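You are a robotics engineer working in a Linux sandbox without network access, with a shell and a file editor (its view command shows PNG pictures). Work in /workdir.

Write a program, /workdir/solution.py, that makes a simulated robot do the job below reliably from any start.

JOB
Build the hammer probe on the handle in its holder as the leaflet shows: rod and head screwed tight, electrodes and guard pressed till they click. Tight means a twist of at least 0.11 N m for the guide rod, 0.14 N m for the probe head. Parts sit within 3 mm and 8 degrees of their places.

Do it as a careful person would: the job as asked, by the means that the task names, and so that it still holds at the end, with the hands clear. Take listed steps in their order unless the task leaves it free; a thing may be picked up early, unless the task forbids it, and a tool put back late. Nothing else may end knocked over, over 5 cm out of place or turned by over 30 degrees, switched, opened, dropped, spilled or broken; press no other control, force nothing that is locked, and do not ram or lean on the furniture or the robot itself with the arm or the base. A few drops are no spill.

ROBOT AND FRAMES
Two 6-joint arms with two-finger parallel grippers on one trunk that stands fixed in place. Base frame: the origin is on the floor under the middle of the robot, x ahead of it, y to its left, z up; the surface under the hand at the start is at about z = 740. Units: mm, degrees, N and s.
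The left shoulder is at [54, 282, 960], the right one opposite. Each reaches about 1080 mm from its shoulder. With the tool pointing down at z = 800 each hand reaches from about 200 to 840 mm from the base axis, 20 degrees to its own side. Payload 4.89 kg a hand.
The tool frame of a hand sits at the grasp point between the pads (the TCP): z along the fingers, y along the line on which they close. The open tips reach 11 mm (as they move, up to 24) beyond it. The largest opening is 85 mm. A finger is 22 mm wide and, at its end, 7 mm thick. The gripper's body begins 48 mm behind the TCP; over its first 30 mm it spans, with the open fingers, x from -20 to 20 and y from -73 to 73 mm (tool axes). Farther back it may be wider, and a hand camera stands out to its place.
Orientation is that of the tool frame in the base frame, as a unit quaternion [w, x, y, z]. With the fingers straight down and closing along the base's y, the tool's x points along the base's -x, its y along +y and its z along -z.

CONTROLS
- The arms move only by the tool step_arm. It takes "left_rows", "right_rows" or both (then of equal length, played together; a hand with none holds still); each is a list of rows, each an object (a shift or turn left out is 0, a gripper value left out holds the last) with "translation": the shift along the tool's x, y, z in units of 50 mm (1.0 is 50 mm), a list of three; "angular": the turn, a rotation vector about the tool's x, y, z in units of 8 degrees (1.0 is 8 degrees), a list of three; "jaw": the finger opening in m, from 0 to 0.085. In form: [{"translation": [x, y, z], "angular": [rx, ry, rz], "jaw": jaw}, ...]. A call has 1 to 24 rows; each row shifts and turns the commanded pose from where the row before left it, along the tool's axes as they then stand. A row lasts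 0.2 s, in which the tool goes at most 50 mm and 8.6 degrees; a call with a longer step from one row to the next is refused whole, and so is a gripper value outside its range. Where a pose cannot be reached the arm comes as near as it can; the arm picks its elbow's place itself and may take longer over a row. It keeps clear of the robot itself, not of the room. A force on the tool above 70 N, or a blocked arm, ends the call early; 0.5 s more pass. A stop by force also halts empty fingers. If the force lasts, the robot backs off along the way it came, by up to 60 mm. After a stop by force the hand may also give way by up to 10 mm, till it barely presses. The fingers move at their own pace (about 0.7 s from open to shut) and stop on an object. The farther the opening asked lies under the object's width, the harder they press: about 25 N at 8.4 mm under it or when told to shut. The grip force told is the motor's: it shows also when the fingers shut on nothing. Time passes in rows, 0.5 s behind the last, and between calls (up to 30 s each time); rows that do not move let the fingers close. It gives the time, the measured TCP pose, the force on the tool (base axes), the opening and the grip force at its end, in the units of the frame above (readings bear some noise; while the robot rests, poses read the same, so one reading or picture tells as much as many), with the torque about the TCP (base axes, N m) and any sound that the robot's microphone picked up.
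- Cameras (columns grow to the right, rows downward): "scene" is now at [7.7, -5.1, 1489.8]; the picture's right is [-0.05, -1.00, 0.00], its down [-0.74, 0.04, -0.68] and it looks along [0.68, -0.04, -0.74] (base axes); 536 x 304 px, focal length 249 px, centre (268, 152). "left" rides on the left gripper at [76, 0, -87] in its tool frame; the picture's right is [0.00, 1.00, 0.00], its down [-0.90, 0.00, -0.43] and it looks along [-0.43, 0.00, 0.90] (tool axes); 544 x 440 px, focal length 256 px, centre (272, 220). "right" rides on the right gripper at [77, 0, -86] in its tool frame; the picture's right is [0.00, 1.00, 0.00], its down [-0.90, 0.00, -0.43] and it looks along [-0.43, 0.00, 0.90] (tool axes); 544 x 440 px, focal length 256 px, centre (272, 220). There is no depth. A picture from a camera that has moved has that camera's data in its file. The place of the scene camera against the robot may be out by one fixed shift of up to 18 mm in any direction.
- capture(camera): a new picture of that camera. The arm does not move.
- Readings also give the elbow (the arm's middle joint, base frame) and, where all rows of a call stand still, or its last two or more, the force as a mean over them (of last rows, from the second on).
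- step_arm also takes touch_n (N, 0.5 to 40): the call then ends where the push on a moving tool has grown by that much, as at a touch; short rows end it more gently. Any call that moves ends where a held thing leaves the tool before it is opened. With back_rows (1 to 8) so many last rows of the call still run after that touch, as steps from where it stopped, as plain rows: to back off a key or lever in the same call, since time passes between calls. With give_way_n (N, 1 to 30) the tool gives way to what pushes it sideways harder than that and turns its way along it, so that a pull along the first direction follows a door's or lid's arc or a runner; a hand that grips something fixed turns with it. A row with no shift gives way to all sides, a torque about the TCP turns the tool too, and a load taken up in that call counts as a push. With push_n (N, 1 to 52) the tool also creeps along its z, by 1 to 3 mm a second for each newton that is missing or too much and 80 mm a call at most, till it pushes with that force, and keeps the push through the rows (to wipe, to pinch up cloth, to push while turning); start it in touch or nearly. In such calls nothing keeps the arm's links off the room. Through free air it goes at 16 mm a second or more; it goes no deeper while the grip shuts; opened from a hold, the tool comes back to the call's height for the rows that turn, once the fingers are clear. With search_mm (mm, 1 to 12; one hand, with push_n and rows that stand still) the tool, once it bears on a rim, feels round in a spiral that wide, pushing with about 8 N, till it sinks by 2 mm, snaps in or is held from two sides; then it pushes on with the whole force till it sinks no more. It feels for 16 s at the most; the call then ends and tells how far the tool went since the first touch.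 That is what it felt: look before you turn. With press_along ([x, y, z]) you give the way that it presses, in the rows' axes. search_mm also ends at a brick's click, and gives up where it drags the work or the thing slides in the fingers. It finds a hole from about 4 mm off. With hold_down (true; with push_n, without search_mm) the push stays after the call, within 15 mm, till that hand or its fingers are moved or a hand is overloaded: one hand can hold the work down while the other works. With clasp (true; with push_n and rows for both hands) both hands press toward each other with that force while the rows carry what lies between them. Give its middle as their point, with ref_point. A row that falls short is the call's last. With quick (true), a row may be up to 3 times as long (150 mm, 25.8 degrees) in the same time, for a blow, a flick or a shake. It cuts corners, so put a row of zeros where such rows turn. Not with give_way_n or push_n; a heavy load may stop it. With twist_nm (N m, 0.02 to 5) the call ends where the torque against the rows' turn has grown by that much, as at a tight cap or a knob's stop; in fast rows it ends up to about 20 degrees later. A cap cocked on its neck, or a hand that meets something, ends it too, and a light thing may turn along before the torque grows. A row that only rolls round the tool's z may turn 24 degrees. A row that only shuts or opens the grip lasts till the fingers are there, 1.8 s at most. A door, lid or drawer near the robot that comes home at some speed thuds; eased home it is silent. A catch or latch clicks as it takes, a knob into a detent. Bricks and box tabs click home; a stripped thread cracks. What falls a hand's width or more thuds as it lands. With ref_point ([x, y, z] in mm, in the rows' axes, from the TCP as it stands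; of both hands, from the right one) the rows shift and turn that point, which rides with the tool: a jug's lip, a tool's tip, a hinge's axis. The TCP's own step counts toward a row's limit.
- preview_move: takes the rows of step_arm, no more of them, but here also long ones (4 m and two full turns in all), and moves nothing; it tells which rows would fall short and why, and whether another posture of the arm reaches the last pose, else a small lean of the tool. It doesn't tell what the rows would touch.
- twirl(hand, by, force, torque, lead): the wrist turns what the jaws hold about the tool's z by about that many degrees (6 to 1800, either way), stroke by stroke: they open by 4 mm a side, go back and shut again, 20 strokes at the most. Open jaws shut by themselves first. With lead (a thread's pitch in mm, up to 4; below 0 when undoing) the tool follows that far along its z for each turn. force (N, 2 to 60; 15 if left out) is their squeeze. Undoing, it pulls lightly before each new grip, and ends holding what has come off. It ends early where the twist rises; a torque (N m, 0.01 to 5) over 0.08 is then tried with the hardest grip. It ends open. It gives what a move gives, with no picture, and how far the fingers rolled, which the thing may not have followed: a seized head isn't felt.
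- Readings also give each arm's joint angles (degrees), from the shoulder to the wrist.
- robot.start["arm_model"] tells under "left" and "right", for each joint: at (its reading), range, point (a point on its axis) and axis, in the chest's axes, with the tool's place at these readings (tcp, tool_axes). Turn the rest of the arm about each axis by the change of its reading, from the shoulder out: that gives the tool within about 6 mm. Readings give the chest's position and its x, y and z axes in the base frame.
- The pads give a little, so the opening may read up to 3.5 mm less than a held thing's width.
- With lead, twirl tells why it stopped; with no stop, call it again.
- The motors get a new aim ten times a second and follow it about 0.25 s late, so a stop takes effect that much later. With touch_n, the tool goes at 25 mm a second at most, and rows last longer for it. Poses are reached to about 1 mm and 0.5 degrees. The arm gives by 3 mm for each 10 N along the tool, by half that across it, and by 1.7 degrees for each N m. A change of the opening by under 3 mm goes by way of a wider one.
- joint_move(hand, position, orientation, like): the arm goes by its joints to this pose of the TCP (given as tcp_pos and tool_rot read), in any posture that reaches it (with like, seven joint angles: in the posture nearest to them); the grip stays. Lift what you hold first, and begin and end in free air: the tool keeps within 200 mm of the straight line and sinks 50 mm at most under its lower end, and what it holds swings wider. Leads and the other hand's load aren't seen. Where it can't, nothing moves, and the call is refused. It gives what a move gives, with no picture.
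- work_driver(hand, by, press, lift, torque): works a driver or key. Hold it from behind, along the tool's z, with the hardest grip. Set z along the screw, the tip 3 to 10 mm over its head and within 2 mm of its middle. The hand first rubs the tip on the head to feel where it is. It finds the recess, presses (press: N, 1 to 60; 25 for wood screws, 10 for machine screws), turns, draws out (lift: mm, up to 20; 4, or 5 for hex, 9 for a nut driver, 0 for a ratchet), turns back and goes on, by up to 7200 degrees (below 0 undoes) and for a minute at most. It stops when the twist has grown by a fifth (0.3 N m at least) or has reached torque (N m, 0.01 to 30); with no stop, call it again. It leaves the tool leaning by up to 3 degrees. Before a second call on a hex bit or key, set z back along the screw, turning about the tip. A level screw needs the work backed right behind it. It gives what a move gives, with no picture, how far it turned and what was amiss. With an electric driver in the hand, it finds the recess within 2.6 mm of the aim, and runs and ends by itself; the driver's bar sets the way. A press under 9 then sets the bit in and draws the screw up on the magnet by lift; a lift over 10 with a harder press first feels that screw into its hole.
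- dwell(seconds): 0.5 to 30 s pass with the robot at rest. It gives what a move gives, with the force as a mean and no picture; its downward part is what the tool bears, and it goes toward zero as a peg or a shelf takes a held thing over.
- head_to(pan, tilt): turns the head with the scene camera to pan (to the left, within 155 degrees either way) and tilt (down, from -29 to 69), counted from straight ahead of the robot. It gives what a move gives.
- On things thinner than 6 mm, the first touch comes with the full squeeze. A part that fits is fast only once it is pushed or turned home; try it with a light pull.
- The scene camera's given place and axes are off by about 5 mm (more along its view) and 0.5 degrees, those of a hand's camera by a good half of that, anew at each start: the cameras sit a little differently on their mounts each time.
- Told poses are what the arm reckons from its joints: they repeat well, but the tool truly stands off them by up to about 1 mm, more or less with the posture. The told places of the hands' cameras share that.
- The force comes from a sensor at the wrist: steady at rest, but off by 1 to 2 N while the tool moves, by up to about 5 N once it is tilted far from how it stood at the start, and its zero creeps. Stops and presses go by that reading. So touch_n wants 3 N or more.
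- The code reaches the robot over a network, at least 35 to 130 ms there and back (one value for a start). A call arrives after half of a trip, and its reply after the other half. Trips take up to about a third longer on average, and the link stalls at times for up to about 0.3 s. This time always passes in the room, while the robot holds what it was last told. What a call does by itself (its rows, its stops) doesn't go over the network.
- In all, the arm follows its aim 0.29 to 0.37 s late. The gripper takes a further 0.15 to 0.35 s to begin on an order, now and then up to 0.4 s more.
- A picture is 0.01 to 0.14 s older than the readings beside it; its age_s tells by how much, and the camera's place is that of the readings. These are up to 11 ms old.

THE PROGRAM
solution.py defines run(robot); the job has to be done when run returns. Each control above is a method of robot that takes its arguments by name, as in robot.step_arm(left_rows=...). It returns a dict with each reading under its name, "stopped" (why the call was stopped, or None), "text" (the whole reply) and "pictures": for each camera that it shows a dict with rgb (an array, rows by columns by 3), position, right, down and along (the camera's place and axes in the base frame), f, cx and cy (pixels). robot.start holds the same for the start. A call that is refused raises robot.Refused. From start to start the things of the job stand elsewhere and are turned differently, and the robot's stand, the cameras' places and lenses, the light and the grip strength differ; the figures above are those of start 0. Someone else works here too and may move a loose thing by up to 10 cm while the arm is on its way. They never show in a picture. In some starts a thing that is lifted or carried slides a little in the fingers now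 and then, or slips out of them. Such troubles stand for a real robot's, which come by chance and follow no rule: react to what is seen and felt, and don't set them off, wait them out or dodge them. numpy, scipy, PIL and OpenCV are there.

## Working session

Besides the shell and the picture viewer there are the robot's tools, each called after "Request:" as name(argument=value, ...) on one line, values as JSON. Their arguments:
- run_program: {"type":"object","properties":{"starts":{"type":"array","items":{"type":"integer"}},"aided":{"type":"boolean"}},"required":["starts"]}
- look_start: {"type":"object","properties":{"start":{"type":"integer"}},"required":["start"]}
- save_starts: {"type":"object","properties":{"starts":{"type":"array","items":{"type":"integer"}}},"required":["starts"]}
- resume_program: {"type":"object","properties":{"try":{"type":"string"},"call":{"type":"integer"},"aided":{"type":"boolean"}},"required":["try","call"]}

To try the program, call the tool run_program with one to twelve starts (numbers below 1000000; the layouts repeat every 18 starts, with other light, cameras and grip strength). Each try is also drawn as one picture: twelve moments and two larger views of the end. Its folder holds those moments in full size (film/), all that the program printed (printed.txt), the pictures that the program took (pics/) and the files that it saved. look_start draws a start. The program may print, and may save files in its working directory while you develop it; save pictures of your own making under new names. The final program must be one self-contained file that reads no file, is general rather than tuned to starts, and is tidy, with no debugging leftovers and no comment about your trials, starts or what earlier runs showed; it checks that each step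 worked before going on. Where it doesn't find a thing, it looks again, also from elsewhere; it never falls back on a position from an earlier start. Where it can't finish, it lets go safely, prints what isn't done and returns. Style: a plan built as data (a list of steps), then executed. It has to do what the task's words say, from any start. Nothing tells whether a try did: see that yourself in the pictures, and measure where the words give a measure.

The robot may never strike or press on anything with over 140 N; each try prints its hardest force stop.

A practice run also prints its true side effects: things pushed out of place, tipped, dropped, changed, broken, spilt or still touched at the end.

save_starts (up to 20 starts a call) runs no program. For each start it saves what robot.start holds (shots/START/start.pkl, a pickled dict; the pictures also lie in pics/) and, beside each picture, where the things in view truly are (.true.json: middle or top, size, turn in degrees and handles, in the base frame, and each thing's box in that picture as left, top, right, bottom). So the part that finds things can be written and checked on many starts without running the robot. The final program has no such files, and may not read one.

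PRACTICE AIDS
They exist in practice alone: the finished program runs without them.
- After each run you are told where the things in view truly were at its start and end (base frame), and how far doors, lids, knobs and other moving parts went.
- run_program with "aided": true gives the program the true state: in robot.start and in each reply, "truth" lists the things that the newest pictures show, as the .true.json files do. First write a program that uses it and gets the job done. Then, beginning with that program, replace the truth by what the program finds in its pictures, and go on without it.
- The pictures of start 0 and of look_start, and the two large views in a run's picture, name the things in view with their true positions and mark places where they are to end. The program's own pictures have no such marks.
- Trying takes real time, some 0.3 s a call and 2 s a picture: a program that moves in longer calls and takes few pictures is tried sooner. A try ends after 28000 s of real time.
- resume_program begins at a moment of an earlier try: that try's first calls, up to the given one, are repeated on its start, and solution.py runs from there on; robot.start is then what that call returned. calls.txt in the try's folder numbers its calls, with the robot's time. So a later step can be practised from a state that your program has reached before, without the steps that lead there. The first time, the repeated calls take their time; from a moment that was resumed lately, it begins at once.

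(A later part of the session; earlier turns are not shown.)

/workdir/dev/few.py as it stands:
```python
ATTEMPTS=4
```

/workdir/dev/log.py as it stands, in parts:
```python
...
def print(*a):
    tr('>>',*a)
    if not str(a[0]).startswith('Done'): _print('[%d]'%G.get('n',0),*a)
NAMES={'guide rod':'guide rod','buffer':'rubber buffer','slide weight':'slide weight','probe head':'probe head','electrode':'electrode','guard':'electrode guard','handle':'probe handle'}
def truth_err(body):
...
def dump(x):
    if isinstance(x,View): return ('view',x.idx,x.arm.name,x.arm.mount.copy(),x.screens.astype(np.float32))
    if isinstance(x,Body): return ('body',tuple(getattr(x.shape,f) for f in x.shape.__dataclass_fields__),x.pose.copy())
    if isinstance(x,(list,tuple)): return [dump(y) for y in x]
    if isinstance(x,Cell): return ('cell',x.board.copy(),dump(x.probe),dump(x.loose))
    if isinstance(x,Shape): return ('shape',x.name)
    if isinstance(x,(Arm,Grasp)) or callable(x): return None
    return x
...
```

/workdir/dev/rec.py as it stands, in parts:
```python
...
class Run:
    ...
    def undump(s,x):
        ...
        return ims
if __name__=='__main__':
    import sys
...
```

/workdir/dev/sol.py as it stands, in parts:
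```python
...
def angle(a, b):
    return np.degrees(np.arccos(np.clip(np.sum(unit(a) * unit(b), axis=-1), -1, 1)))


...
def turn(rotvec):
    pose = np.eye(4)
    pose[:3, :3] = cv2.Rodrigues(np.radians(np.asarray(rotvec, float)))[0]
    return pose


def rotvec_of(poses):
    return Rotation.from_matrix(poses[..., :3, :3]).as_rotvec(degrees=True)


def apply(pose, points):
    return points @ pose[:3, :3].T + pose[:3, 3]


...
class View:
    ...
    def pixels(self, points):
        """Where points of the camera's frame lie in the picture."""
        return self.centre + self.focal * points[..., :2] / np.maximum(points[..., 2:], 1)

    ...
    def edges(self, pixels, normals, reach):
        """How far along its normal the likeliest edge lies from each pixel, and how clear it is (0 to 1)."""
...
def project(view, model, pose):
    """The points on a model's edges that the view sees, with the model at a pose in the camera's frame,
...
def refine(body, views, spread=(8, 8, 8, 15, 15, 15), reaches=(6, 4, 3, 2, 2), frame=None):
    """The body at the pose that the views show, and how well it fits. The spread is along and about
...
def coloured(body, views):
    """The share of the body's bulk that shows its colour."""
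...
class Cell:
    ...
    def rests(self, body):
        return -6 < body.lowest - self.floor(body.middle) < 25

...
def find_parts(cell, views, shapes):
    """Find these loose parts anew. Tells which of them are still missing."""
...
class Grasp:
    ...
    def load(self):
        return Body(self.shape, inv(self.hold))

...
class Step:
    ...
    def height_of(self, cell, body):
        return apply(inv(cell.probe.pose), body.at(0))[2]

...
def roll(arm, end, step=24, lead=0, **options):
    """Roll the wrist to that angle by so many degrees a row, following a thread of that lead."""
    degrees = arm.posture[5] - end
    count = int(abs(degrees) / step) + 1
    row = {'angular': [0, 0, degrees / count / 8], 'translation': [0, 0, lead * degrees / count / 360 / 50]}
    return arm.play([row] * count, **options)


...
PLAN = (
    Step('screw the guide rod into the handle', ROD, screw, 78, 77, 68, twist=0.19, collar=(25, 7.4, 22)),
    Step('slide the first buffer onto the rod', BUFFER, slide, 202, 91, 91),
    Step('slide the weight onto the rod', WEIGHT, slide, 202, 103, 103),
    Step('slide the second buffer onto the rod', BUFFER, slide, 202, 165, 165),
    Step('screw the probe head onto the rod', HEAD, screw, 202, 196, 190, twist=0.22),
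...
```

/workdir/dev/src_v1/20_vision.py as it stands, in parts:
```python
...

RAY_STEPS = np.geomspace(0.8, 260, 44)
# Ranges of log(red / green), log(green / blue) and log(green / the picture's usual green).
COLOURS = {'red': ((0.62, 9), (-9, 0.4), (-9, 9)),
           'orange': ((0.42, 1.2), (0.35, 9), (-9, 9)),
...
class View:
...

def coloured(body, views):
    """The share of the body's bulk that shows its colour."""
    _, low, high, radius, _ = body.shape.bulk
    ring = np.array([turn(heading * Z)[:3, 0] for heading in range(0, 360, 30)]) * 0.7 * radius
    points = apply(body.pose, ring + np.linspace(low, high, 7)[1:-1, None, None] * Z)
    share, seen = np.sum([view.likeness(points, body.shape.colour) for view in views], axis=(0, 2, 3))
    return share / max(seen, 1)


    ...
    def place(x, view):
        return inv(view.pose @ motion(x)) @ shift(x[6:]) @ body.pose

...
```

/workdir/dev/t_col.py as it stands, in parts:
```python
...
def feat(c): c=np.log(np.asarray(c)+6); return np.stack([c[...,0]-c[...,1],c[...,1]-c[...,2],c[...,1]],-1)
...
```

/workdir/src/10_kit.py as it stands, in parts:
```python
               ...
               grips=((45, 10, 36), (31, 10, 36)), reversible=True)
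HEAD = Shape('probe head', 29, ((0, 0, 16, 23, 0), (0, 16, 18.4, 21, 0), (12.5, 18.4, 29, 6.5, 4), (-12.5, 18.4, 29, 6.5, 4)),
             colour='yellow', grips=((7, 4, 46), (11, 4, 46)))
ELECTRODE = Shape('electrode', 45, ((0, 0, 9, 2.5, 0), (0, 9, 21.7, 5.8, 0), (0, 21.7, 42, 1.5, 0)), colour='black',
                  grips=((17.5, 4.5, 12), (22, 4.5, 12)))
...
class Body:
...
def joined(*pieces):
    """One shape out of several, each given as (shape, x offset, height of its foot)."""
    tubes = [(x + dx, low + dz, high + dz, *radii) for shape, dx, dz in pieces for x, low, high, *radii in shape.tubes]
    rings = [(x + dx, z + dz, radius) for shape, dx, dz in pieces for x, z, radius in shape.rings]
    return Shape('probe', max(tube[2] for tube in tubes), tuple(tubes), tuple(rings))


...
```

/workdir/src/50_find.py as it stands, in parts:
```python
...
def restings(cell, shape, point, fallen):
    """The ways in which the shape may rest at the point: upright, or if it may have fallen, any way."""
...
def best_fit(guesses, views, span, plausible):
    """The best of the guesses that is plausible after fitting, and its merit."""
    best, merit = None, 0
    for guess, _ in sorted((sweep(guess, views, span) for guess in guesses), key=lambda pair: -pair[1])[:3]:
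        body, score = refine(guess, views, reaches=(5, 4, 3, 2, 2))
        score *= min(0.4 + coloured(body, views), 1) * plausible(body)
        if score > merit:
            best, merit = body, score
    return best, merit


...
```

```bash
cd /workdir && cat dev/data.py dev/t_find.py dev/py; cat > dev/t_steel.py <<'E'
from rec import *
import sys,glob
for run,starts in(('019',range(24,36)),):
  for st in starts:
    R=Run(run,st)
    for e in R.vis:
        if e[0]=='best_fit':
            cell,g,views=R.undump(e[3]); b=R.undump(e[6])
            if g.shape.colour!='steel': continue
            if b is None: print(st,e[2],e[1],g.shape.name,None); continue
            _,sc=refine(b,views,reaches=(2,2))
            print(st,e[2],e[1],g.shape.name,'merit %.2f score %.2f col %.2f'%(e[7],sc,coloured(b,views)))
E
dev/py dev/t_steel.py
```

```text
import pickle,glob,cv2,numpy as np,sys
sys.path.insert(0,'/workdir/dev')
from sol import *
STARTS=[0,2,3,5,7,8,9,12,13,15,17,29]
class FR: pass
def load(s,run='017'):
    d=pickle.load(open(f'/workdir/runs/{run}_start{s}/shots.pkl','rb'))
    for x in d['shots']: x['pic']['rgb']=cv2.imdecode(x['pic']['rgb'],1)
    return d
def mont(ims,cols,out='/tmp/m.png'):
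    h=max(i.shape[0] for i in ims);w=max(i.shape[1] for i in ims)
    W=np.zeros((h*((len(ims)+cols-1)//cols),w*cols,3),np.uint8)
    for k,i in enumerate(ims): W[k//cols*h:k//cols*h+i.shape[0],k%cols*w:k%cols*w+i.shape[1]]=i
    cv2.imwrite(out,W[:,:,::-1])
import types
def cell_of(s):
    st=pickle.load(open(f'/workdir/shots/{s%18}/start.pkl','rb'))
    return Cell(types.SimpleNamespace(start=st))
def view_of(c,x):
    c.readings.update(x['read']); arm=c.arms[x['arm']=='right']
    v=View(x['pic'],arm).behind(np.concatenate([a.present_balls() for a in c.arms])); v.shot=x; v.raw=x['pic']['rgb']; return v
def match(view,model,pose,reach):
    pts,nor=project(view,model,pose)
    return (pts,nor,*(view.edges(view.pixels(apply(pose,pts)),nor,reach) if len(pts) else np.zeros((2,0))))
def draw(v,body,z=4,half=70,reach=2,model=None,found=False):
    P=inv(v.pose)@body.pose
    pts,nor,off,cl=match(v,model or partial(outline,body.shape),P,reach)
    c=v.pixels(apply(inv(v.pose),body.middle)).round().astype(int); o=c-half
    M=np.float32([[z,0,-o[0]*z+(z-1)/2],[0,z,-o[1]*z+(z-1)/2]])
    im=cv2.warpAffine(v.raw,M,(2*half*z,2*half*z),flags=cv2.INTER_CUBIC)
    for p,n,f,k in zip(v.pixels(apply(P,pts)),nor,off,cl):
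        q=(M@[*p,1]).round().astype(int)
        cv2.circle(im,q,1,(0,255,0) if abs(f)<0.8 and k>0.3 else (255,0,255),-1)
    return im
def true_of(x,name):
    return [t for t in x['truth'] if t['name'].split()[-1]==name.split()[-1]]
from data import *
import sol,time
from t_dims import cal,SH
ALL=[ROD,BUFFER,BUFFER,WEIGHT,HEAD,ELECTRODE,ELECTRODE,GUARD]
bf=sol.best_fit; LOG=[]
def logged(*a):
    b,m=bf(*a)
    if b: LOG.append((b,m))
    return b,m
sol.best_fit=logged
for s in STARTS:
    d=load(s); c=cell_of(s); LOG.clear()
    H=np.array([t for t in d['truth'] if t['name']=='probe handle'][0]['centre'])
    V=[view_of(c,x) for x in d['shots'] if x['tag']=='survey']
    t0=time.time()
    st=joined((HOLDER,0,0),(HANDLE,0,0))
    G=[Body(st,shift((x,y,749))) for x,y,_ in seeds(c,V,HOLDER,15)[:5]]
    print(s,end=' ')
    for own in(V[:2],V[2:]): print([(int(norm(b.at(0)[:2]-H[:2])),round(float(sc),2)) for b,sc in sorted([sweep(g,own,22) for g in G],key=lambda p:-p[1])[:2]],end=' ')
    for a in c.arms: a.mount=cal[s,a.name][0]
    c.board=board_under(np.array([*H[:2],749]),V); c.holder=Body(HOLDER,c.board); c.probe=Body(HANDLE,c.board)
    print('yaw %.2f'%rotvec_of(c.board)[2],'%.1fs'%(time.time()-t0),end=' '); t0=time.time()
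    miss=find_parts(c,V,ALL); print('%.1fs'%(time.time()-t0),'MISSING' if miss else '',[m.name for m in miss])
    def err(b): return min(norm(b.middle-t['centre']) for t in d['truth'] if t['name'].split()[-1]==b.shape.name.split()[-1])
    M={id(b):m for b,m in LOG}
    print('    ',' '.join('%s %.1f/%.2f'%(b.shape.name.split()[-1][:3],err(b),M[id(b)]) for b in c.loose),'| false',' '.join('%s %.2f'%(n.split()[-1][:3],max([m for b,m in LOG if b.shape.name==n and err(b)>12],default=0)) for n in SH))
#!/bin/bash
OMP_NUM_THREADS=1 OPENBLAS_NUM_THREADS=1 PYTHONPATH=/workdir/dev:$PYTHONPATH exec python "$@"
24 39 inspect guide rod merit 0.39 score 0.39 col 0.67
24 136 examine guide rod merit 0.41 score 0.54 col 0.36
24 177 inspect slide weight merit 0.43 score 0.58 col 0.33
24 207 examine slide weight merit 0.31 score 0.55 col 0.17
25 39 inspect guide rod merit 0.40 score 0.39 col 0.71
25 139 examine guide rod merit 0.31 score 0.44 col 0.31
25 198 inspect slide weight merit 0.37 score 0.52 col 0.32
25 226 examine slide weight merit 0.21 score 0.42 col 0.12
25 231 examine slide weight merit 0.21 score 0.41 col 0.11
25 245 inspect slide weight merit 0.12 score 0.21 col 0.19
25 250 examine slide weight merit 0.21 score 0.41 col 0.12
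25 285 examine slide weight merit 0.21 score 0.39 col 0.12
25 299 inspect slide weight merit 0.04 score 0.09 col 0.10
26 39 inspect guide rod merit 0.44 score 0.44 col 0.73
26 134 examine guide rod merit 0.43 score 0.57 col 0.36
26 174 inspect slide weight merit 0.43 score 0.64 col 0.27
26 203 examine slide weight merit 0.30 score 0.53 col 0.17
27 39 inspect guide rod merit 0.36 score 0.36 col 0.73
27 126 examine guide rod merit 0.43 score 0.58 col 0.34
27 193 inspect slide weight merit 0.40 score 0.52 col 0.38
27 222 examine slide weight merit 0.30 score 0.55 col 0.15
28 40 inspect guide rod merit 0.40 score 0.40 col 0.70
28 136 examine guide rod merit 0.42 score 0.55 col 0.36
28 178 inspect slide weight merit 0.39 score 0.53 col 0.33
28 206 examine slide weight merit 0.26 score 0.48 col 0.14
29 39 inspect guide rod merit 0.41 score 0.41 col 0.71
29 131 examine guide rod merit 0.43 score 0.55 col 0.38
29 169 inspect slide weight merit 0.38 score 0.58 col 0.25
29 198 examine slide weight merit 0.32 score 0.55 col 0.18
30 40 inspect guide rod merit 0.38 score 0.38 col 0.66
30 138 examine guide rod merit 0.43 score 0.54 col 0.40
30 180 inspect slide weight merit 0.43 score 0.59 col 0.33
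30 210 examine slide weight merit 0.31 score 0.53 col 0.17
31 40 inspect guide rod merit 0.30 score 0.30 col 0.69
31 127 examine guide rod merit 0.44 score 0.57 col 0.36
31 193 inspect slide weight merit 0.31 score 0.44 col 0.29
31 221 examine slide weight merit 0.30 score 0.52 col 0.18
32 40 inspect guide rod merit 0.34 score 0.34 col 0.68
32 132 examine guide rod merit 0.37 score 0.50 col 0.34
32 173 inspect slide weight merit 0.35 score 0.54 col 0.25
32 201 examine slide weight merit 0.30 score 0.54 col 0.16
33 39 inspect guide rod merit 0.45 score 0.45 col 0.74
33 141 examine guide rod merit 0.37 score 0.46 col 0.40
33 181 inspect slide weight merit 0.48 score 0.60 col 0.39
33 209 examine slide weight merit 0.22 score 0.41 col 0.13
33 214 examine slide weight merit 0.22 score 0.41 col 0.13
33 229 inspect slide weight merit 0.19 score 0.27 col 0.35
33 234 examine slide weight merit 0.21 score 0.40 col 0.13
33 249 inspect slide weight merit 0.23 score 0.29 col 0.40
33 254 examine slide weight merit 0.20 score 0.38 col 0.12
33 279 inspect slide weight merit 0.08 score 0.13 col 0.27
34 39 inspect guide rod merit 0.31 score 0.31 col 0.61
34 152 examine guide rod merit 0.39 score 0.52 col 0.35
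34 191 inspect slide weight merit 0.32 score 0.45 col 0.30
34 219 examine slide weight merit 0.22 score 0.43 col 0.11
34 224 examine slide weight merit 0.22 score 0.43 col 0.11
34 259 examine slide weight merit 0.22 score 0.43 col 0.11
34 294 examine slide weight merit 0.23 score 0.44 col 0.12
34 309 inspect slide weight merit 0.12 score 0.21 col 0.26
35 39 inspect guide rod merit 0.37 score 0.37 col 0.67
35 149 examine guide rod merit 0.42 score 0.53 col 0.41
35 187 inspect slide weight merit 0.39 score 0.58 col 0.26
35 217 examine slide weight merit 0.28 score 0.50 col 0.15
```

```bash
cd /workdir && dev/py dev/rec.py 019/25:226:examine:3:55 019/33:209:examine:3:55 019/24:207:examine:3:55 019/33:229:inspect:3:55 019/33:249:inspect:3:55 019/24:177:inspect:3:55
```

```text
(no output)
```

View /tmp/m.png

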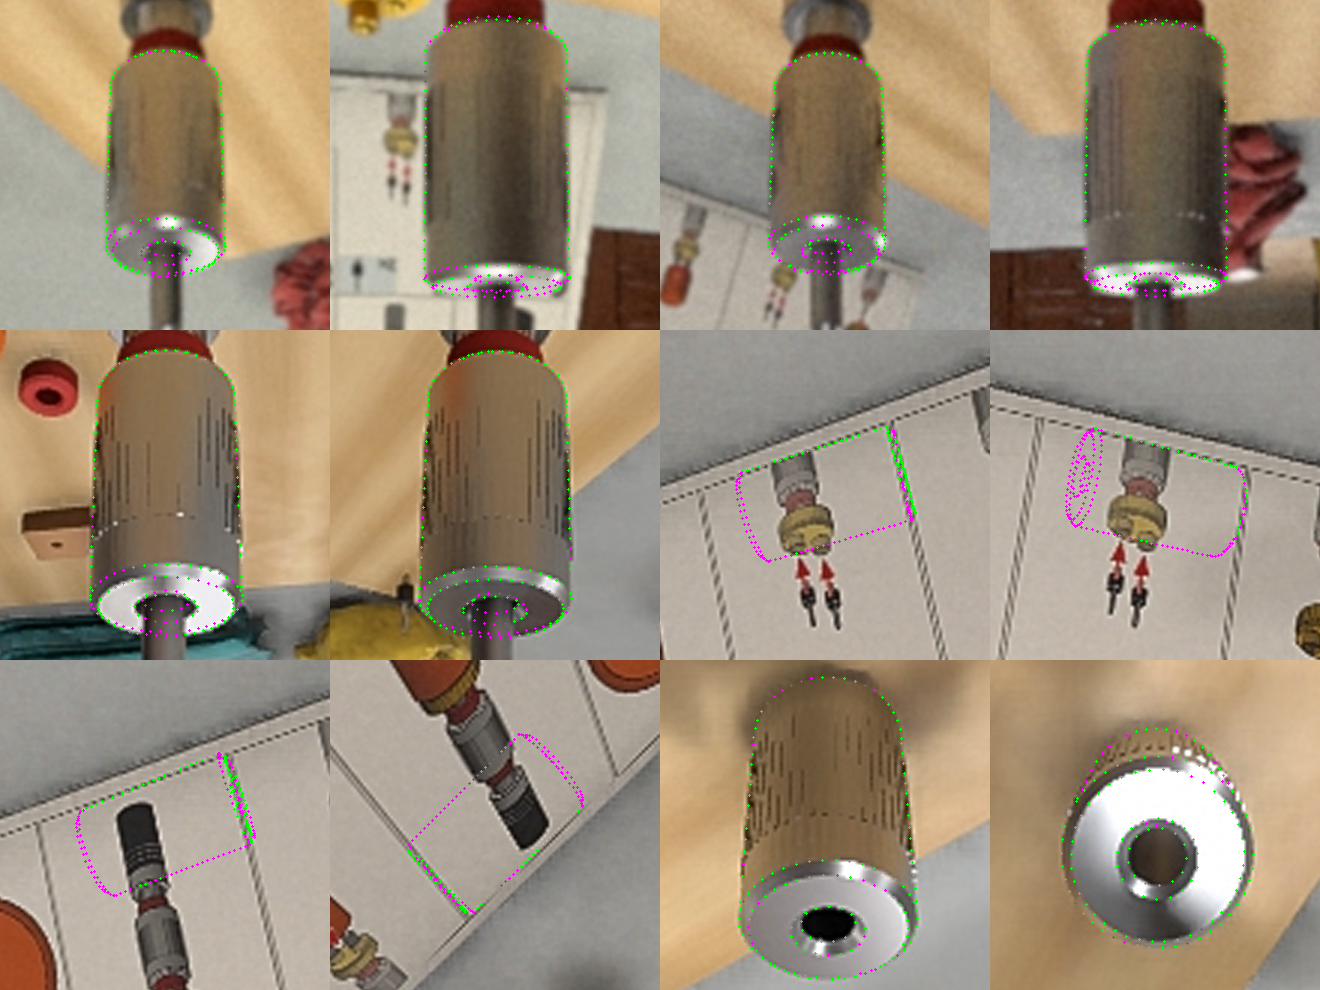

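```bash
cd /workdir && cat > dev/t_feat.py <<'E'
from rec import *
import sys,glob,pickle
from multiprocessing import Pool
NAMES={'guide rod':'guide rod','buffer':'rubber buffer','slide weight':'slide weight','probe head':'probe head','electrode':'electrode','guard':'electrode guard'}
def sectors(body,views,n=4):
    hit=np.zeros((len(views),n));cnt=np.zeros((len(views),n))
    for k,v in enumerate(views):
        P=inv(v.pose)@body.pose
        pts,nor=project(v,partial(outline,body.shape),P)
        if not len(pts): continue
        px=v.pixels(apply(P,pts)); off,cl=v.edges(px,nor,2)
        c=v.pixels(apply(inv(v.pose),body.middle))
        nor=nor*np.sign(np.sum((px-c)*nor,axis=1))[:,None]
        s=(np.arctan2(nor[:,1],nor[:,0])/2/np.pi*n%n).astype(int)%n
        m=cl*np.exp(-(off/0.9)**2)
        hit[k]=np.bincount(s,m,n);cnt[k]=np.bincount(s,minlength=n)
    return hit,cnt
def one(a):
    run,st=a
    R=Run(run,st); out=[]
    rf=sol.refine
    for e in R.vis:
        if e[0]=='find_parts':
            cell,views,shapes=R.undump(e[3]); log=[]
            def logged(b,vs,*a,**k):
                o=rf(b,vs,*a,**k); log.append((o[0],o[1],vs)); return o
            sol.refine=logged
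            cell.pending=None
            # ask for one more than there is, to force the fallen search
            sol.find_parts(cell,views,list(shapes)+[s for s in set(shapes)])
            sol.refine=rf
            T=[t for v in views for t in v.truth or []]
            for b,sc,vs in log:
                if sc<0.15 or not cell.rests(b): continue
                err=min([norm(b.middle-t['centre']) for t in T if t['name']==NAMES[b.shape.name]],default=999)
                out.append(dict(st=st,n=e[2],name=b.shape.name,sc=sc,col=coloured(b,vs),err=err,tilt=angle(b.axis,Z),sec=sectors(b,vs,8),at=apply(inv(cell.board),b.middle)))
    return out
if __name__=='__main__':
    with Pool(2) as p: D=sum(p.map(one,[('019',s) for s in range(24,36)]),[])
    pickle.dump(D,open('/tmp/feat.pkl','wb')); print(len(D))
E
time dev/py dev/t_feat.py
```

```text
2426
real	6m11.439s
user	10m30.276s
sys	0m7.799s
```

```bash
cd /workdir && cat > dev/t_feat2.py <<'E'
import pickle,numpy as np
D=pickle.load(open('/tmp/feat.pkl','rb'))
def feats(d):
    hit,cnt=d['sec']; h=hit+np.roll(hit,1,1); c=cnt+np.roll(cnt,1,1)
    f={}
    f['sc']=d['sc']; f['merit']=d['sc']*min(0.4+d['col'],1); f['col']=d['col']
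    r=(h/(c+3)); w=c.sum(1)
    f['minsec']=(np.sort(r,1)[:,:2].mean(1)*w).sum()/w.sum()
    r2=(hit/(cnt+1e-9)); 
    f['geo']=np.exp((np.log((h+0.3)/(c+3))*cnt).sum()/cnt.sum())
    pv=hit.sum(1)/(cnt.sum(1)+5); f['minview']=pv[cnt.sum(1)>20].min(initial=1)
    f['nv']=(cnt.sum(1)>20).sum()
    return f
for name in sorted({d['name'] for d in D}):
    T={};F=[]
    for d in D:
        if d['name']!=name: continue
        if d['err']<4:
            k=(d['st'],d['n'],tuple(np.round(d['at'][:2]/30)))
            if k not in T or T[k]['sc']<d['sc']: T[k]=d
        elif d['err']>25: F.append(d)
    print(name,len(T),len(F))
    for key in('sc','merit','col','minsec','geo','minview','nv'):
        t=np.sort([feats(d)[key] for d in T.values()]); f=np.sort([feats(d)[key] for d in F])[::-1]
        print('   %-8s true'%key,np.round(t[:4],2),'med %.2f'%np.median(t),'false',np.round(f[:6],2))
    for d in sorted(F,key=lambda d:-feats(d)['merit'])[:4]: print('      F',d['st'],d['n'],np.round(d['at']),'tilt %d err %d'%(d['tilt'],d['err']),{k:round(float(v),2) for k,v in feats(d).items()})
E
dev/py dev/t_feat2.py
```

```text
buffer 49 432
   sc       true [0.32 0.33 0.34 0.37] med 0.48 false [0.48 0.44 0.39 0.38 0.38 0.37]
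   merit    true [0.32 0.33 0.34 0.37] med 0.48 false [0.48 0.42 0.39 0.38 0.38 0.37]
   col      true [0.71 0.72 0.86 0.87] med 0.98 false [1. 1. 1. 1. 1. 1.]
   minsec   true [0.15 0.17 0.22 0.22] med 0.34 false [0.2  0.13 0.11 0.11 0.11 0.1 ]
   geo      true [0.26 0.27 0.3  0.3 ] med 0.44 false [0.54 0.43 0.42 0.3  0.29 0.29]
   minview  true [0.03 0.04 0.05 0.09] med 0.39 false [0.52 0.44 0.43 0.42 0.34 0.33]
   nv       true [1 1 2 2] med 4.00 false [4 4 4 4 4 4]
      F 27 154 [-18. 407.  -1.] tilt 29 err 356 {'sc': 0.48, 'merit': 0.48, 'col': 0.66, 'minsec': 0.0, 'geo': 0.54, 'minview': 0.52, 'nv': 1.0}
      F 27 154 [-31. 403.  -0.] tilt 32 err 345 {'sc': 0.44, 'merit': 0.42, 'col': 0.57, 'minsec': 0.07, 'geo': 0.43, 'minview': 0.42, 'nv': 1.0}
      F 27 278 [-26. 399.   2.] tilt 32 err 411 {'sc': 0.39, 'merit': 0.39, 'col': 0.68, 'minsec': 0.0, 'geo': 0.3, 'minview': 0.08, 'nv': 2.0}
      F 25 270 [164. 436.   1.] tilt 42 err 477 {'sc': 0.38, 'merit': 0.38, 'col': 0.91, 'minsec': 0.0, 'geo': 0.29, 'minview': 0.43, 'nv': 1.0}
electrode 66 412
   sc       true [0.22 0.24 0.25 0.26] med 0.35 false [0.39 0.31 0.3  0.29 0.29 0.29]
   merit    true [0.22 0.24 0.25 0.25] med 0.35 false [0.31 0.3  0.29 0.29 0.26 0.25]
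   col      true [0.49 0.64 0.65 0.68] med 0.85 false [1. 1. 1. 1. 1. 1.]
   minsec   true [0.08 0.09 0.1  0.11] med 0.18 false [0.18 0.12 0.1  0.1  0.08 0.08]
   geo      true [0.17 0.18 0.22 0.22] med 0.31 false [0.44 0.37 0.31 0.29 0.25 0.25]
   minview  true [0.08 0.08 0.08 0.09] med 0.28 false [1.   1.   1.   1.   1.   0.41]
   nv       true [2 2 2 2] med 3.00 false [4 4 4 4 4 4]
      F 33 244 [-166. -410.   -5.] tilt 97 err 252 {'sc': 0.31, 'merit': 0.31, 'col': 0.71, 'minsec': 0.04, 'geo': 0.25, 'minview': 0.34, 'nv': 1.0}
      F 35 35 [-45. 219.  25.] tilt 36 err 221 {'sc': 0.3, 'merit': 0.3, 'col': 0.94, 'minsec': 0.18, 'geo': 0.31, 'minview': 0.35, 'nv': 1.0}
      F 33 244 [-164. -406.   -3.] tilt 89 err 247 {'sc': 0.29, 'merit': 0.29, 'col': 0.64, 'minsec': 0.0, 'geo': 0.2, 'minview': 0.34, 'nv': 1.0}
      F 33 244 [-164. -406.   -3.] tilt 89 err 247 {'sc': 0.29, 'merit': 0.29, 'col': 0.64, 'minsec': 0.0, 'geo': 0.18, 'minview': 0.32, 'nv': 1.0}
guard 36 51
   sc       true [0.19 0.41 0.43 0.43] med 0.47 false [0.38 0.34 0.28 0.27 0.24 0.24]
   merit    true [0.19 0.41 0.43 0.43] med 0.47 false [0.18 0.16 0.12 0.12 0.11 0.11]
   col      true [0.76 0.76 0.78 0.8 ] med 0.99 false [0.18 0.15 0.12 0.08 0.07 0.07]
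   minsec   true [0.09 0.23 0.24 0.27] med 0.36 false [0.11 0.11 0.11 0.1  0.09 0.08]
   geo      true [0.15 0.35 0.38 0.39] med 0.45 false [0.26 0.2  0.18 0.17 0.17 0.17]
   minview  true [0.11 0.16 0.19 0.2 ] med 0.37 false [0.23 0.22 0.19 0.17 0.15 0.15]
   nv       true [2 2 2 2] med 4.00 false [4 4 4 4 4 4]
      F 31 153 [-216.   68.   13.] tilt 92 err 252 {'sc': 0.38, 'merit': 0.18, 'col': 0.07, 'minsec': 0.04, 'geo': 0.26, 'minview': 0.14, 'nv': 3.0}
      F 31 153 [-213.   67.   13.] tilt 88 err 250 {'sc': 0.34, 'merit': 0.16, 'col': 0.07, 'minsec': 0.04, 'geo': 0.2, 'minview': 0.23, 'nv': 2.0}
      F 31 36 [-214.   65.   19.] tilt 90 err 248 {'sc': 0.28, 'merit': 0.12, 'col': 0.04, 'minsec': 0.01, 'geo': 0.12, 'minview': 0.13, 'nv': 2.0}
      F 33 264 [-103. -162.   32.] tilt 34 err 225 {'sc': 0.27, 'merit': 0.12, 'col': 0.04, 'minsec': 0.01, 'geo': 0.1, 'minview': 0.01, 'nv': 3.0}
guide rod 12 138
   sc       true [0.29 0.32 0.33 0.34] med 0.36 false [0.35 0.35 0.33 0.32 0.32 0.31]
   merit    true [0.29 0.32 0.33 0.34] med 0.36 false [0.29 0.27 0.26 0.25 0.25 0.25]
   col      true [0.76 0.78 0.79 0.79] med 0.83 false [0.89 0.86 0.86 0.84 0.83 0.83]
   minsec   true [0.05 0.06 0.06 0.07] med 0.11 false [0.11 0.08 0.07 0.07 0.07 0.07]
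   geo      true [0.23 0.26 0.26 0.27] med 0.29 false [0.25 0.24 0.23 0.22 0.21 0.21]
   minview  true [0.19 0.2  0.25 0.26] med 0.33 false [0.29 0.28 0.27 0.26 0.26 0.26]
   nv       true [2 2 2 2] med 2.50 false [4 4 4 4 4 4]
      F 33 35 [235. 173.   2.] tilt 97 err 356 {'sc': 0.35, 'merit': 0.29, 'col': 0.44, 'minsec': 0.03, 'geo': 0.25, 'minview': 0.22, 'nv': 4.0}
      F 26 35 [ 207. -234.   -2.] tilt 91 err 515 {'sc': 0.35, 'merit': 0.27, 'col': 0.37, 'minsec': 0.04, 'geo': 0.24, 'minview': 0.29, 'nv': 3.0}
      F 35 35 [179. 466.   5.] tilt 85 err 427 {'sc': 0.26, 'merit': 0.26, 'col': 0.89, 'minsec': 0.02, 'geo': 0.2, 'minview': 0.26, 'nv': 1.0}
      F 26 35 [249. -41.  -2.] tilt 89 err 423 {'sc': 0.3, 'merit': 0.25, 'col': 0.44, 'minsec': 0.02, 'geo': 0.18, 'minview': 0.27, 'nv': 4.0}
probe head 33 184
   sc       true [0.32 0.36 0.37 0.37] med 0.41 false [0.34 0.32 0.31 0.31 0.31 0.31]
   merit    true [0.32 0.36 0.37 0.37] med 0.41 false [0.32 0.31 0.31 0.3  0.29 0.29]
   col      true [0.86 0.86 0.89 0.93] med 0.99 false [1. 1. 1. 1. 1. 1.]
   minsec   true [0.19 0.21 0.24 0.26] med 0.33 false [0.14 0.13 0.11 0.11 0.11 0.1 ]
   geo      true [0.29 0.31 0.31 0.32] med 0.39 false [0.31 0.3  0.3  0.29 0.29 0.27]
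   minview  true [0.16 0.17 0.21 0.27] med 0.35 false [0.33 0.32 0.32 0.3  0.3  0.3 ]
   nv       true [2 2 2 3] med 4.00 false [4 4 4 4 4 4]
      F 33 264 [  47. -438.    7.] tilt 165 err 566 {'sc': 0.32, 'merit': 0.32, 'col': 1.0, 'minsec': 0.03, 'geo': 0.31, 'minview': 0.33, 'nv': 1.0}
      F 33 264 [  45. -440.    7.] tilt 164 err 568 {'sc': 0.31, 'merit': 0.31, 'col': 0.98, 'minsec': 0.04, 'geo': 0.3, 'minview': 0.32, 'nv': 1.0}
      F 29 249 [  48. -437.    8.] tilt 165 err 343 {'sc': 0.31, 'merit': 0.31, 'col': 1.0, 'minsec': 0.06, 'geo': 0.29, 'minview': 0.32, 'nv': 1.0}
      F 33 224 [  48. -439.    7.] tilt 163 err 568 {'sc': 0.3, 'merit': 0.3, 'col': 1.0, 'minsec': 0.05, 'geo': 0.24, 'minview': 0.3, 'nv': 1.0}
slide weight 14 398
   sc       true [0.44 0.44 0.48 0.48] med 0.51 false [0.4  0.37 0.36 0.35 0.34 0.34]
   merit    true [0.34 0.35 0.37 0.37] med 0.42 false [0.37 0.28 0.28 0.27 0.27 0.27]
   col      true [0.31 0.32 0.34 0.36] med 0.40 false [0.65 0.6  0.6  0.59 0.58 0.57]
   minsec   true [0.22 0.25 0.32 0.33] med 0.35 false [0.11 0.1  0.1  0.09 0.09 0.09]
   geo      true [0.4  0.4  0.43 0.44] med 0.47 false [0.29 0.29 0.27 0.26 0.25 0.25]
   minview  true [0.24 0.25 0.35 0.38] med 0.42 false [0.41 0.4  0.39 0.36 0.35 0.34]
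   nv       true [1 2 2 3] med 4.00 false [4 4 4 4 4 4]
      F 35 35 [129. 400.  25.] tilt 17 err 267 {'sc': 0.4, 'merit': 0.37, 'col': 0.53, 'minsec': 0.0, 'geo': 0.24, 'minview': 0.41, 'nv': 1.0}
      F 27 154 [ 95. 435.  27.] tilt 32 err 246 {'sc': 0.28, 'merit': 0.28, 'col': 0.59, 'minsec': 0.08, 'geo': 0.23, 'minview': 0.25, 'nv': 2.0}
      F 28 36 [-172. -172.   18.] tilt 80 err 427 {'sc': 0.36, 'merit': 0.28, 'col': 0.37, 'minsec': 0.02, 'geo': 0.21, 'minview': 0.39, 'nv': 1.0}
      F 33 264 [-1.  6. 31.] tilt 7 err 103 {'sc': 0.3, 'merit': 0.27, 'col': 0.52, 'minsec': 0.09, 'geo': 0.2, 'minview': 0.23, 'nv': 4.0}
```

```bash
cd /workdir && cat >> dev/t_feat2.py <<'E'
print()
A=np.array([d['at'] for d in D if d['err']<4]); print(A.min(0),A.max(0))
for name in sorted({d['name'] for d in D}):
    T={};F=[]
    for d in D:
        if d['name']!=name: continue
        if d['err']<4:
            k=(d['st'],d['n'],tuple(np.round(d['at'][:2]/30)))
            if k not in T or T[k]['sc']<d['sc']: T[k]=d
        elif d['err']>25: F.append(d)
    print(name)
    col=lambda f:1 if name in('slide weight','guide rod') else min(0.4+f['col'],1)
    for key,g in dict(sq=lambda f:np.sqrt(f['sc']*f['minsec'])*col(f),sq2=lambda f:np.sqrt(f['sc']*f['minsec'])*min(0.4+f['col'],1),add=lambda f:(f['sc']+2*f['minsec'])/2*col(f),ms=lambda f:f['minsec']*col(f)).items():
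        t=np.sort([g(feats(d)) for d in T.values()]); f=np.sort([g(feats(d)) for d in F])[::-1]
        print('   %-8s true'%key,np.round(t[:4],2),'med %.2f'%np.median(t),'false',np.round(f[:6],2))
E
dev/py dev/t_feat2.py | sed -n '/^$/,$p'; grep -h "found" runs/019_start{25,27,29,31}/trace.txt | awk '$1>60' | head -80
```

```text
[-218.40981875 -286.11507455   -4.22191042] [187.8576133  266.62359899  33.6709673 ]
buffer
   sq       true [0.24 0.24 0.27 0.27] med 0.40 false [0.17 0.15 0.15 0.15 0.14 0.14]
   sq2      true [0.24 0.24 0.27 0.27] med 0.40 false [0.17 0.15 0.15 0.15 0.14 0.14]
   add      true [0.34 0.34 0.38 0.39] med 0.57 false [0.28 0.24 0.21 0.21 0.21 0.21]
   ms       true [0.15 0.17 0.22 0.22] med 0.34 false [0.11 0.11 0.11 0.11 0.1  0.1 ]
electrode
   sq       true [0.14 0.16 0.17 0.17] med 0.25 false [0.23 0.15 0.12 0.12 0.11 0.11]
   sq2      true [0.14 0.16 0.17 0.17] med 0.25 false [0.23 0.15 0.12 0.12 0.11 0.11]
   add      true [0.21 0.24 0.24 0.25] med 0.35 false [0.33 0.22 0.2  0.18 0.18 0.17]
   ms       true [0.08 0.09 0.1  0.11] med 0.18 false [0.18 0.1  0.07 0.06 0.06 0.06]
guard
   sq       true [0.13 0.31 0.33 0.34] med 0.41 false [0.07 0.06 0.06 0.06 0.06 0.06]
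   sq2      true [0.13 0.31 0.33 0.34] med 0.41 false [0.07 0.06 0.06 0.06 0.06 0.06]
   add      true [0.18 0.44 0.46 0.49] med 0.60 false [0.11 0.1  0.1  0.09 0.09 0.08]
   ms       true [0.09 0.23 0.24 0.27] med 0.36 false [0.05 0.05 0.05 0.05 0.04 0.04]
guide rod
   sq       true [0.13 0.14 0.14 0.15] med 0.19 false [0.17 0.13 0.13 0.12 0.12 0.12]
   sq2      true [0.13 0.14 0.14 0.15] med 0.19 false [0.17 0.13 0.11 0.11 0.11 0.1 ]
   add      true [0.21 0.22 0.22 0.24] med 0.28 false [0.23 0.21 0.2  0.19 0.19 0.18]
   ms       true [0.05 0.06 0.06 0.07] med 0.11 false [0.11 0.08 0.07 0.07 0.07 0.07]
probe head
   sq       true [0.26 0.27 0.28 0.3 ] med 0.36 false [0.14 0.13 0.13 0.13 0.12 0.12]
   sq2      true [0.26 0.27 0.28 0.3 ] med 0.36 false [0.14 0.13 0.13 0.13 0.12 0.12]
   add      true [0.37 0.39 0.41 0.42] med 0.53 false [0.21 0.21 0.2  0.2  0.2  0.19]
   ms       true [0.19 0.21 0.24 0.26] med 0.33 false [0.08 0.08 0.08 0.07 0.07 0.07]
slide weight
   sq       true [0.31 0.33 0.4  0.4 ] med 0.43 false [0.18 0.18 0.17 0.15 0.15 0.14]
   sq2      true [0.26 0.26 0.29 0.3 ] med 0.35 false [0.17 0.15 0.15 0.15 0.14 0.13]
   add      true [0.44 0.47 0.57 0.58] med 0.62 false [0.27 0.26 0.24 0.22 0.21 0.21]
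   ms       true [0.22 0.25 0.32 0.33] med 0.35 false [0.11 0.1  0.1  0.09 0.09 0.09]
161 309 found guard [757.0, -207.7, 777.5] err[0.0, 0.3, 0.5] tilt 1/0 yaw 0/30.0
161 309 found probe head [840.5, -24.0, 763.7] err[-0.5, 0.0, 0.7] tilt 0/0 yaw -20/160.0
161 309 found buffer [898.0, -212.5, 746.3] err[0.0, 1.5, 0.3] tilt 8/0 yaw 0/118.0
161 309 found buffer [818.7, -290.3, 755.4] err[-0.3, 0.7, 0.4] tilt 6/0 yaw 0/-60.0
161 309 found electrode [602.8, -98.8, 772.6] err[-0.2, 0.2, 1.6] tilt 2/0 yaw 0/157.0
161 309 found electrode [501.2, -110.0, 763.4] err[-101.8, -11.0, -7.6] tilt 4/0 yaw -0/157.0
161 309 found slide weight [529.9, 59.1, 780.1] err[-0.1, 0.1, 0.1] tilt 0/0 yaw 0/-121.0
241 453 found guard [757.3, -207.7, 777.3] err[0.3, 0.3, 0.3] tilt 1/0 yaw 0/30.0
241 453 found probe head [840.9, -24.4, 763.4] err[-0.1, -0.4, 0.4] tilt 1/0 yaw -20/160.0
241 453 found buffer [819.0, -290.5, 755.4] err[0.0, 0.5, 0.4] tilt 5/0 yaw 0/-60.0
241 453 found electrode [603.0, -98.9, 772.3] err[0.0, 0.1, 1.3] tilt 1/0 yaw 0/157.0
241 453 found electrode [501.9, -110.3, 763.6] err[-101.1, -11.3, -7.4] tilt 5/0 yaw 0/157.0
241 453 found slide weight [759.3, -469.8, 772.0] err[48.3, -448.8, -111.0] tilt 29/0 yaw -90/-120.0
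260 493 found guard [757.1, -207.7, 777.6] err[0.1, 0.3, 0.6] tilt 1/0 yaw 0/30.0
260 493 found probe head [840.4, -24.3, 763.2] err[-0.6, -0.3, 0.2] tilt 0/0 yaw -20/160.0
260 493 found buffer [818.5, -290.6, 756.0] err[-0.5, 0.4, 1.0] tilt 6/0 yaw 0/-60.0
260 493 found electrode [602.8, -98.9, 772.6] err[-0.2, 0.1, 1.6] tilt 1/0 yaw 0/157.0
260 493 found electrode [502.1, -109.3, 763.9] err[-100.9, -10.3, -7.1] tilt 4/0 yaw 0/157.0
270 518 found guard [757.1, -207.6, 777.4] err[0.1, 0.4, 0.4] tilt 0/0 yaw 0/30.0
270 518 found probe head [840.8, -24.1, 763.9] err[-0.2, -0.1, 0.9] tilt 1/0 yaw -19/160.0
270 518 found buffer [818.9, -290.2, 755.4] err[-0.1, 0.8, 0.4] tilt 7/0 yaw 0/-60.0
270 518 found electrode [603.0, -98.7, 773.2] err[0.0, 0.3, 2.2] tilt 2/0 yaw 0/157.0
270 518 found electrode [501.2, -108.9, 763.4] err[-101.8, -9.9, -7.6] tilt 1/0 yaw 0/157.0
280 541 found guard [757.0, -207.6, 777.7] err[-0.0, 0.4, 0.7] tilt 1/0 yaw 0/30.0
280 541 found probe head [840.7, -24.0, 764.4] err[-0.3, 0.0, 1.4] tilt 2/0 yaw -19/160.0
280 541 found buffer [818.6, -290.1, 755.9] err[-0.4, 0.9, 0.9] tilt 8/0 yaw 0/-60.0
280 541 found electrode [501.3, -109.8, 763.5] err[-101.7, -10.8, -7.5] tilt 3/0 yaw 0/157.0
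280 541 found electrode [603.0, -99.1, 773.0] err[0.0, -0.1, 2.0] tilt 4/0 yaw -0/157.0
295 572 found guard [757.5, -207.7, 777.1] err[0.5, 0.3, 0.1] tilt 0/0 yaw 0/30.0
295 572 found probe head [840.8, -24.3, 763.5] err[-0.2, -0.3, 0.5] tilt 1/0 yaw 159/160.0
295 572 found buffer [819.8, -290.6, 754.9] err[0.8, 0.4, -0.1] tilt 6/0 yaw -0/-60.0
295 572 found electrode [603.0, -98.6, 771.9] err[0.0, 0.4, 0.9] tilt 2/0 yaw 0/157.0
295 572 found electrode [501.0, -110.1, 764.1] err[-102.0, -11.1, -6.9] tilt 4/0 yaw -0/157.0
295 572 found slide weight [557.3, -396.1, 773.1] err[-153.7, -375.1, -109.9] tilt 29/0 yaw -90/-120.0
154 279 found guard [757.6, -355.8, 778.5] err[-0.4, 1.2, 1.5] tilt 0/0 yaw 0/-107.0
154 279 found probe head [826.8, -126.1, 765.5] err[-1.2, 0.9, 2.5] tilt 1/0 yaw 16/-164.0
154 279 found buffer [524.7, -212.0, 756.4] err[-0.3, 1.0, 1.4] tilt 4/0 yaw -0/-60.0
154 279 found buffer [505.4, 31.9, 748.2] err[-19.6, 244.9, -6.8] tilt 9/0 yaw 0/-60.0
154 279 found electrode [523.4, -149.4, 773.0] err[-301.6, 156.6, 2.0] tilt 3/0 yaw -0/31.0
154 279 found electrode [823.4, -304.7, 774.6] err[-1.6, 1.3, 3.6] tilt 2/0 yaw 0/31.0
154 279 found slide weight [681.8, 149.8, 781.9] err[-1.2, -0.2, 1.9] tilt 2/0 yaw 0/-40.0
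253 442 found guard [757.7, -356.1, 778.2] err[-0.3, 0.9, 1.2] tilt 0/0 yaw 0/-107.0
253 442 found probe head [826.6, -126.5, 765.6] err[-1.4, 0.5, 2.6] tilt 1/0 yaw 16/-164.0
253 442 found buffer [600.2, -172.2, 756.5] err[-0.8, 0.8, 1.5] tilt 4/0 yaw 0/-6.0
253 442 found electrode [823.6, -304.9, 773.9] err[-1.4, 1.1, 2.9] tilt 3/0 yaw 0/31.0
253 442 found electrode [523.2, -149.6, 772.9] err[-301.8, 156.4, 1.9] tilt 3/0 yaw -0/31.0
278 481 found guard [757.6, -356.0, 778.5] err[-0.4, 1.0, 1.5] tilt 0/0 yaw 0/-107.0
278 481 found probe head [826.8, -126.2, 765.6] err[-1.2, 0.8, 2.6] tilt 1/0 yaw 16/-164.0
278 481 found buffer [595.5, -92.1, 756.5] err[-0.5, 0.9, 1.5] tilt 3/0 yaw 0/-6.0
278 481 found electrode [523.3, -149.8, 773.2] err[-301.7, 156.2, 2.2] tilt 3/0 yaw -0/31.0
278 481 found electrode [823.2, -304.7, 774.8] err[-1.8, 1.3, 3.8] tilt 2/0 yaw 0/31.0
470 777 found guard [757.7, -355.8, 778.7] err[-0.3, 1.2, 1.7] tilt 0/0 yaw 0/-107.0
470 777 found electrode [822.6, -304.0, 774.9] err[-2.4, 2.0, 3.9] tilt 1/0 yaw 0/28.0
249 456 found guard [740.7, -230.1, 776.8] err[-0.3, -0.1, -0.2] tilt 0/0 yaw 0/140.0
249 456 found probe head [806.8, -66.8, 763.7] err[-1.2, 0.2, 0.7] tilt 1/0 yaw -21/-21.0
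249 456 found electrode [645.4, -32.8, 771.4] err[-0.6, 0.2, 0.4] tilt 1/0 yaw 0/168.0
249 456 found electrode [595.4, 17.0, 771.9] err[-0.6, 0.0, 0.9] tilt 1/0 yaw 0/-123.0
153 290 found guard [599.2, -181.8, 776.6] err[1.2, 0.2, -0.4] tilt 0/0 yaw 0/-12.0
153 290 found probe head [500.4, 41.8, 757.7] err[0.4, 3.8, -3.3] tilt 18/18 yaw 68/70.0
153 290 found buffer [826.2, 176.7, 755.6] err[0.2, 0.7, 0.6] tilt 4/0 yaw 0/138.0
153 290 found buffer [766.3, -127.7, 755.4] err[0.3, 0.3, 0.4] tilt 5/0 yaw 0/159.0
153 290 found electrode [672.3, 7.0, 772.2] err[0.3, 0.0, 1.2] tilt 1/0 yaw 0/-97.0
153 290 found electrode [627.5, -126.0, 772.4] err[0.5, -0.0, 1.4] tilt 0/0 yaw 0/134.0
153 290 found slide weight [763.6, 238.0, 780.9] err[-0.4, 1.0, 0.9] tilt 1/0 yaw -0/-68.0
```

```bash
cd /workdir && cp -r src dev/src_v2 && python - <<'E'
import re
p='src/20_vision.py'; s=open(p).read()
s=s.replace('''def coloured(body, views):''','''def weakest(body, views):
    """The share of the body's edges that the views show on its two least clear sides, out of eight."""
    total, count = 0, 1
    for view in views:
        pose = inv(view.pose) @ body.pose
        points, normals = project(view, partial(outline, body.shape), pose)
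        if len(points):
            pixels = view.pixels(apply(pose, points))
            offset, clear = view.edges(pixels, normals, 2)
            outward = np.sum((pixels - view.pixels(apply(inv(view.pose), body.middle))) * normals, axis=1)
            sides = (normals * np.sign(outward)[:, None]) @ COMPASS > 0.7
            shares = (clear * np.exp(-(offset / 0.9) ** 2)) @ sides / (sides.sum(axis=0) + 3)
            total, count = total + len(points) * np.sort(shares)[:2].mean(), count + len(points)
    return total / count


def coloured(body, views):''')
s=s.replace('''RAY_STEPS = np.geomspace(0.8, 260, 44)
''','''RAY_STEPS = np.geomspace(0.8, 260, 44)
COMPASS = np.transpose([turn(heading * Z)[:2, 0] for heading in range(0, 360, 45)])
''')
open(p,'w').write(s)
p='src/50_find.py'; s=open(p).read()
s=s.replace('''        score *= min(0.4 + coloured(body, views), 1) * plausible(body)
''','''        tint = 1 if body.shape.colour == 'steel' else min(0.4 + coloured(body, views), 1)
        score = np.sqrt(score * weakest(body, views)) * tint * plausible(body)
''')
open(p,'w').write(s)
E
python dev/build.py dev/log.py dev/few.py
cat > dev/t_merit.py <<'E'
from rec import *
import sys,collections
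from multiprocessing import Pool
def exam(cell,step,views):
    guesses = [Body(step.shape, step.place(cell, height) @ spin) for height in np.arange(step.seat, step.entry + 1, 4) for spin in step.shape.spins]
    return best_fit(guesses, views, 2, lambda body: step.height_of(cell, body) > step.seat - 4 and norm(apply(inv(step.place(cell)), body.middle)[:2]) < 8)
def one(a):
    R=Run(*a); out=[]
    for e in R.vis:
        if e[0]!='best_fit': continue
        cell,g,views=R.undump(e[3]); b=R.undump(e[6]); tag='%s/%s:%d'%(*a,e[2])
        if e[1]=='inspect':
            f,m=best_fit([g,*restings(cell,g.shape,g.middle,True)],views,8,cell.rests)
            out.append(('inspect',g.shape.name,m,e[7],tag))
        else:
            k=R.states[max(n for n in R.states if n<e[2])]['step']; step=PLAN[k]
            f,m=exam(cell,step,views); out.append(('examine',g.shape.name,m,e[7],tag))
            if k<7 and e[7]>0.2:
                spin = rotvec_of(inv(cell.probe.pose) @ b.pose) * Z * (step.shape is HEAD)
                cell.probe = Body(joined((cell.probe.shape, 0, 0), (step.shape, step.side, step.seat)), cell.probe.pose @ turn(spin))
                f,m=exam(cell,PLAN[k+1],views); out.append(('absent',PLAN[k+1].shape.name,m,0,tag))
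    return out
if __name__=='__main__':
    with Pool(2) as p: D=sum(p.map(one,[('019',s) for s in range(24,36)]),[])
    S=collections.defaultdict(list)
    for k,n,m,o,t in D: S[k,n].append((m,o,t))
    for k,v in sorted(S.items()):
        v.sort(reverse=k[0]=='absent')
        print(*k,len(v),'med %.2f'%np.median([x[0] for x in v]),' '.join('%.2f(%.2f %s)'%(m,o,t[4:]) for m,o,t in v[:(9 if k[0]!='absent' else 3)]))
E
time dev/py dev/t_merit.py
```

```text
absent buffer 32 med 0.03 0.06(0.00 26:203) 0.06(0.00 31:127) 0.05(0.00 33:209)
absent electrode 18 med 0.04 0.06(0.00 35:327) 0.06(0.00 32:342) 0.05(0.00 28:317)
absent guard 9 med 0.04 0.08(0.00 29:402) 0.05(0.00 35:411) 0.05(0.00 31:416)
absent probe head 9 med 0.03 0.04(0.00 32:233) 0.03(0.00 24:241) 0.03(0.00 28:239)
absent slide weight 12 med 0.08 0.10(0.00 27:188) 0.10(0.00 35:183) 0.10(0.00 24:173)
examine buffer 26 med 0.42 0.02(0.04 27:243) 0.02(0.04 27:268) 0.03(0.07 27:144) 0.03(0.07 25:151) 0.03(0.10 31:143) 0.32(0.38 33:176) 0.33(0.42 28:239) 0.34(0.38 25:193) 0.35(0.46 27:309)
examine electrode 19 med 0.34 0.03(0.06 27:460) 0.26(0.38 26:379) 0.27(0.39 31:416) 0.29(0.39 29:402) 0.30(0.36 27:439) 0.31(0.38 30:378) 0.31(0.43 32:375) 0.33(0.44 35:381) 0.34(0.45 31:385)
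examine guard 9 med 0.47 0.45(0.53 28:417) 0.45(0.53 35:447) 0.46(0.52 30:448) 0.46(0.54 31:450) 0.47(0.52 32:444) 0.48(0.54 26:413) 0.48(0.54 24:420) 0.48(0.54 29:437) 0.49(0.57 27:541)
examine guide rod 12 med 0.36 0.30(0.37 33:141) 0.31(0.37 32:132) 0.33(0.31 25:139) 0.34(0.39 34:152) 0.35(0.42 35:149) 0.35(0.41 24:136) 0.37(0.43 30:138) 0.37(0.43 29:131) 0.39(0.43 26:134)
examine probe head 10 med 0.54 0.02(0.03 29:240) 0.50(0.57 32:342) 0.53(0.57 28:317) 0.54(0.59 35:327) 0.54(0.60 29:338) 0.54(0.61 24:324) 0.55(0.61 30:345) 0.55(0.60 27:403) 0.56(0.60 31:350)
examine slide weight 21 med 0.36 0.31(0.21 25:285) 0.31(0.20 33:254) 0.34(0.21 25:226) 0.34(0.21 25:250) 0.35(0.22 34:259) 0.35(0.21 25:231) 0.35(0.22 34:219) 0.35(0.22 33:209) 0.35(0.23 34:294)
inspect buffer 26 med 0.52 0.20(0.23 25:143) 0.38(0.43 31:226) 0.39(0.28 27:131) 0.40(0.44 33:146) 0.43(0.49 25:165) 0.45(0.50 32:137) 0.45(0.49 34:156) 0.45(0.51 27:159) 0.47(0.51 35:222)
inspect electrode 19 med 0.36 0.19(0.30 31:356) 0.30(0.46 35:385) 0.31(0.42 30:350) 0.31(0.45 28:355) 0.31(0.44 27:407) 0.32(0.43 32:348) 0.34(0.48 29:343) 0.35(0.45 24:328) 0.36(0.47 27:474)
inspect guard 9 med 0.46 0.34(0.42 32:414) 0.36(0.42 28:386) 0.42(0.51 35:417) 0.45(0.55 29:407) 0.46(0.50 30:415) 0.46(0.53 24:391) 0.46(0.52 26:383) 0.46(0.54 27:512) 0.47(0.55 31:420)
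inspect guide rod 12 med 0.24 0.16(0.34 32:40) 0.16(0.31 34:39) 0.17(0.30 31:40) 0.21(0.40 25:39) 0.21(0.37 35:39) 0.23(0.38 30:40) 0.25(0.39 24:39) 0.27(0.36 27:39) 0.27(0.40 28:40)
inspect probe head 12 med 0.43 0.01(0.03 29:235) 0.35(0.39 31:261) 0.38(0.42 35:256) 0.40(0.44 30:247) 0.42(0.46 32:238) 0.42(0.50 30:268) 0.43(0.48 26:238) 0.44(0.50 32:258) 0.45(0.51 27:315)
inspect slide weight 18 med 0.43 0.02(0.04 25:299) 0.05(0.12 34:309) 0.05(0.08 33:279) 0.06(0.23 33:249) 0.06(0.19 33:229) 0.16(0.12 25:245) 0.36(0.31 31:193) 0.40(0.32 34:191) 0.42(0.37 25:198)
real	0m29.374s
user	0m54.069s
sys	0m0.988s
```

```bash
cd /workdir && dev/py dev/rec.py 019/25:143:inspect:3:55 019/31:356:inspect:3:55 019/25:245:inspect:3:55 019/32:40:inspect:1:165
```

```text
(no output)
```

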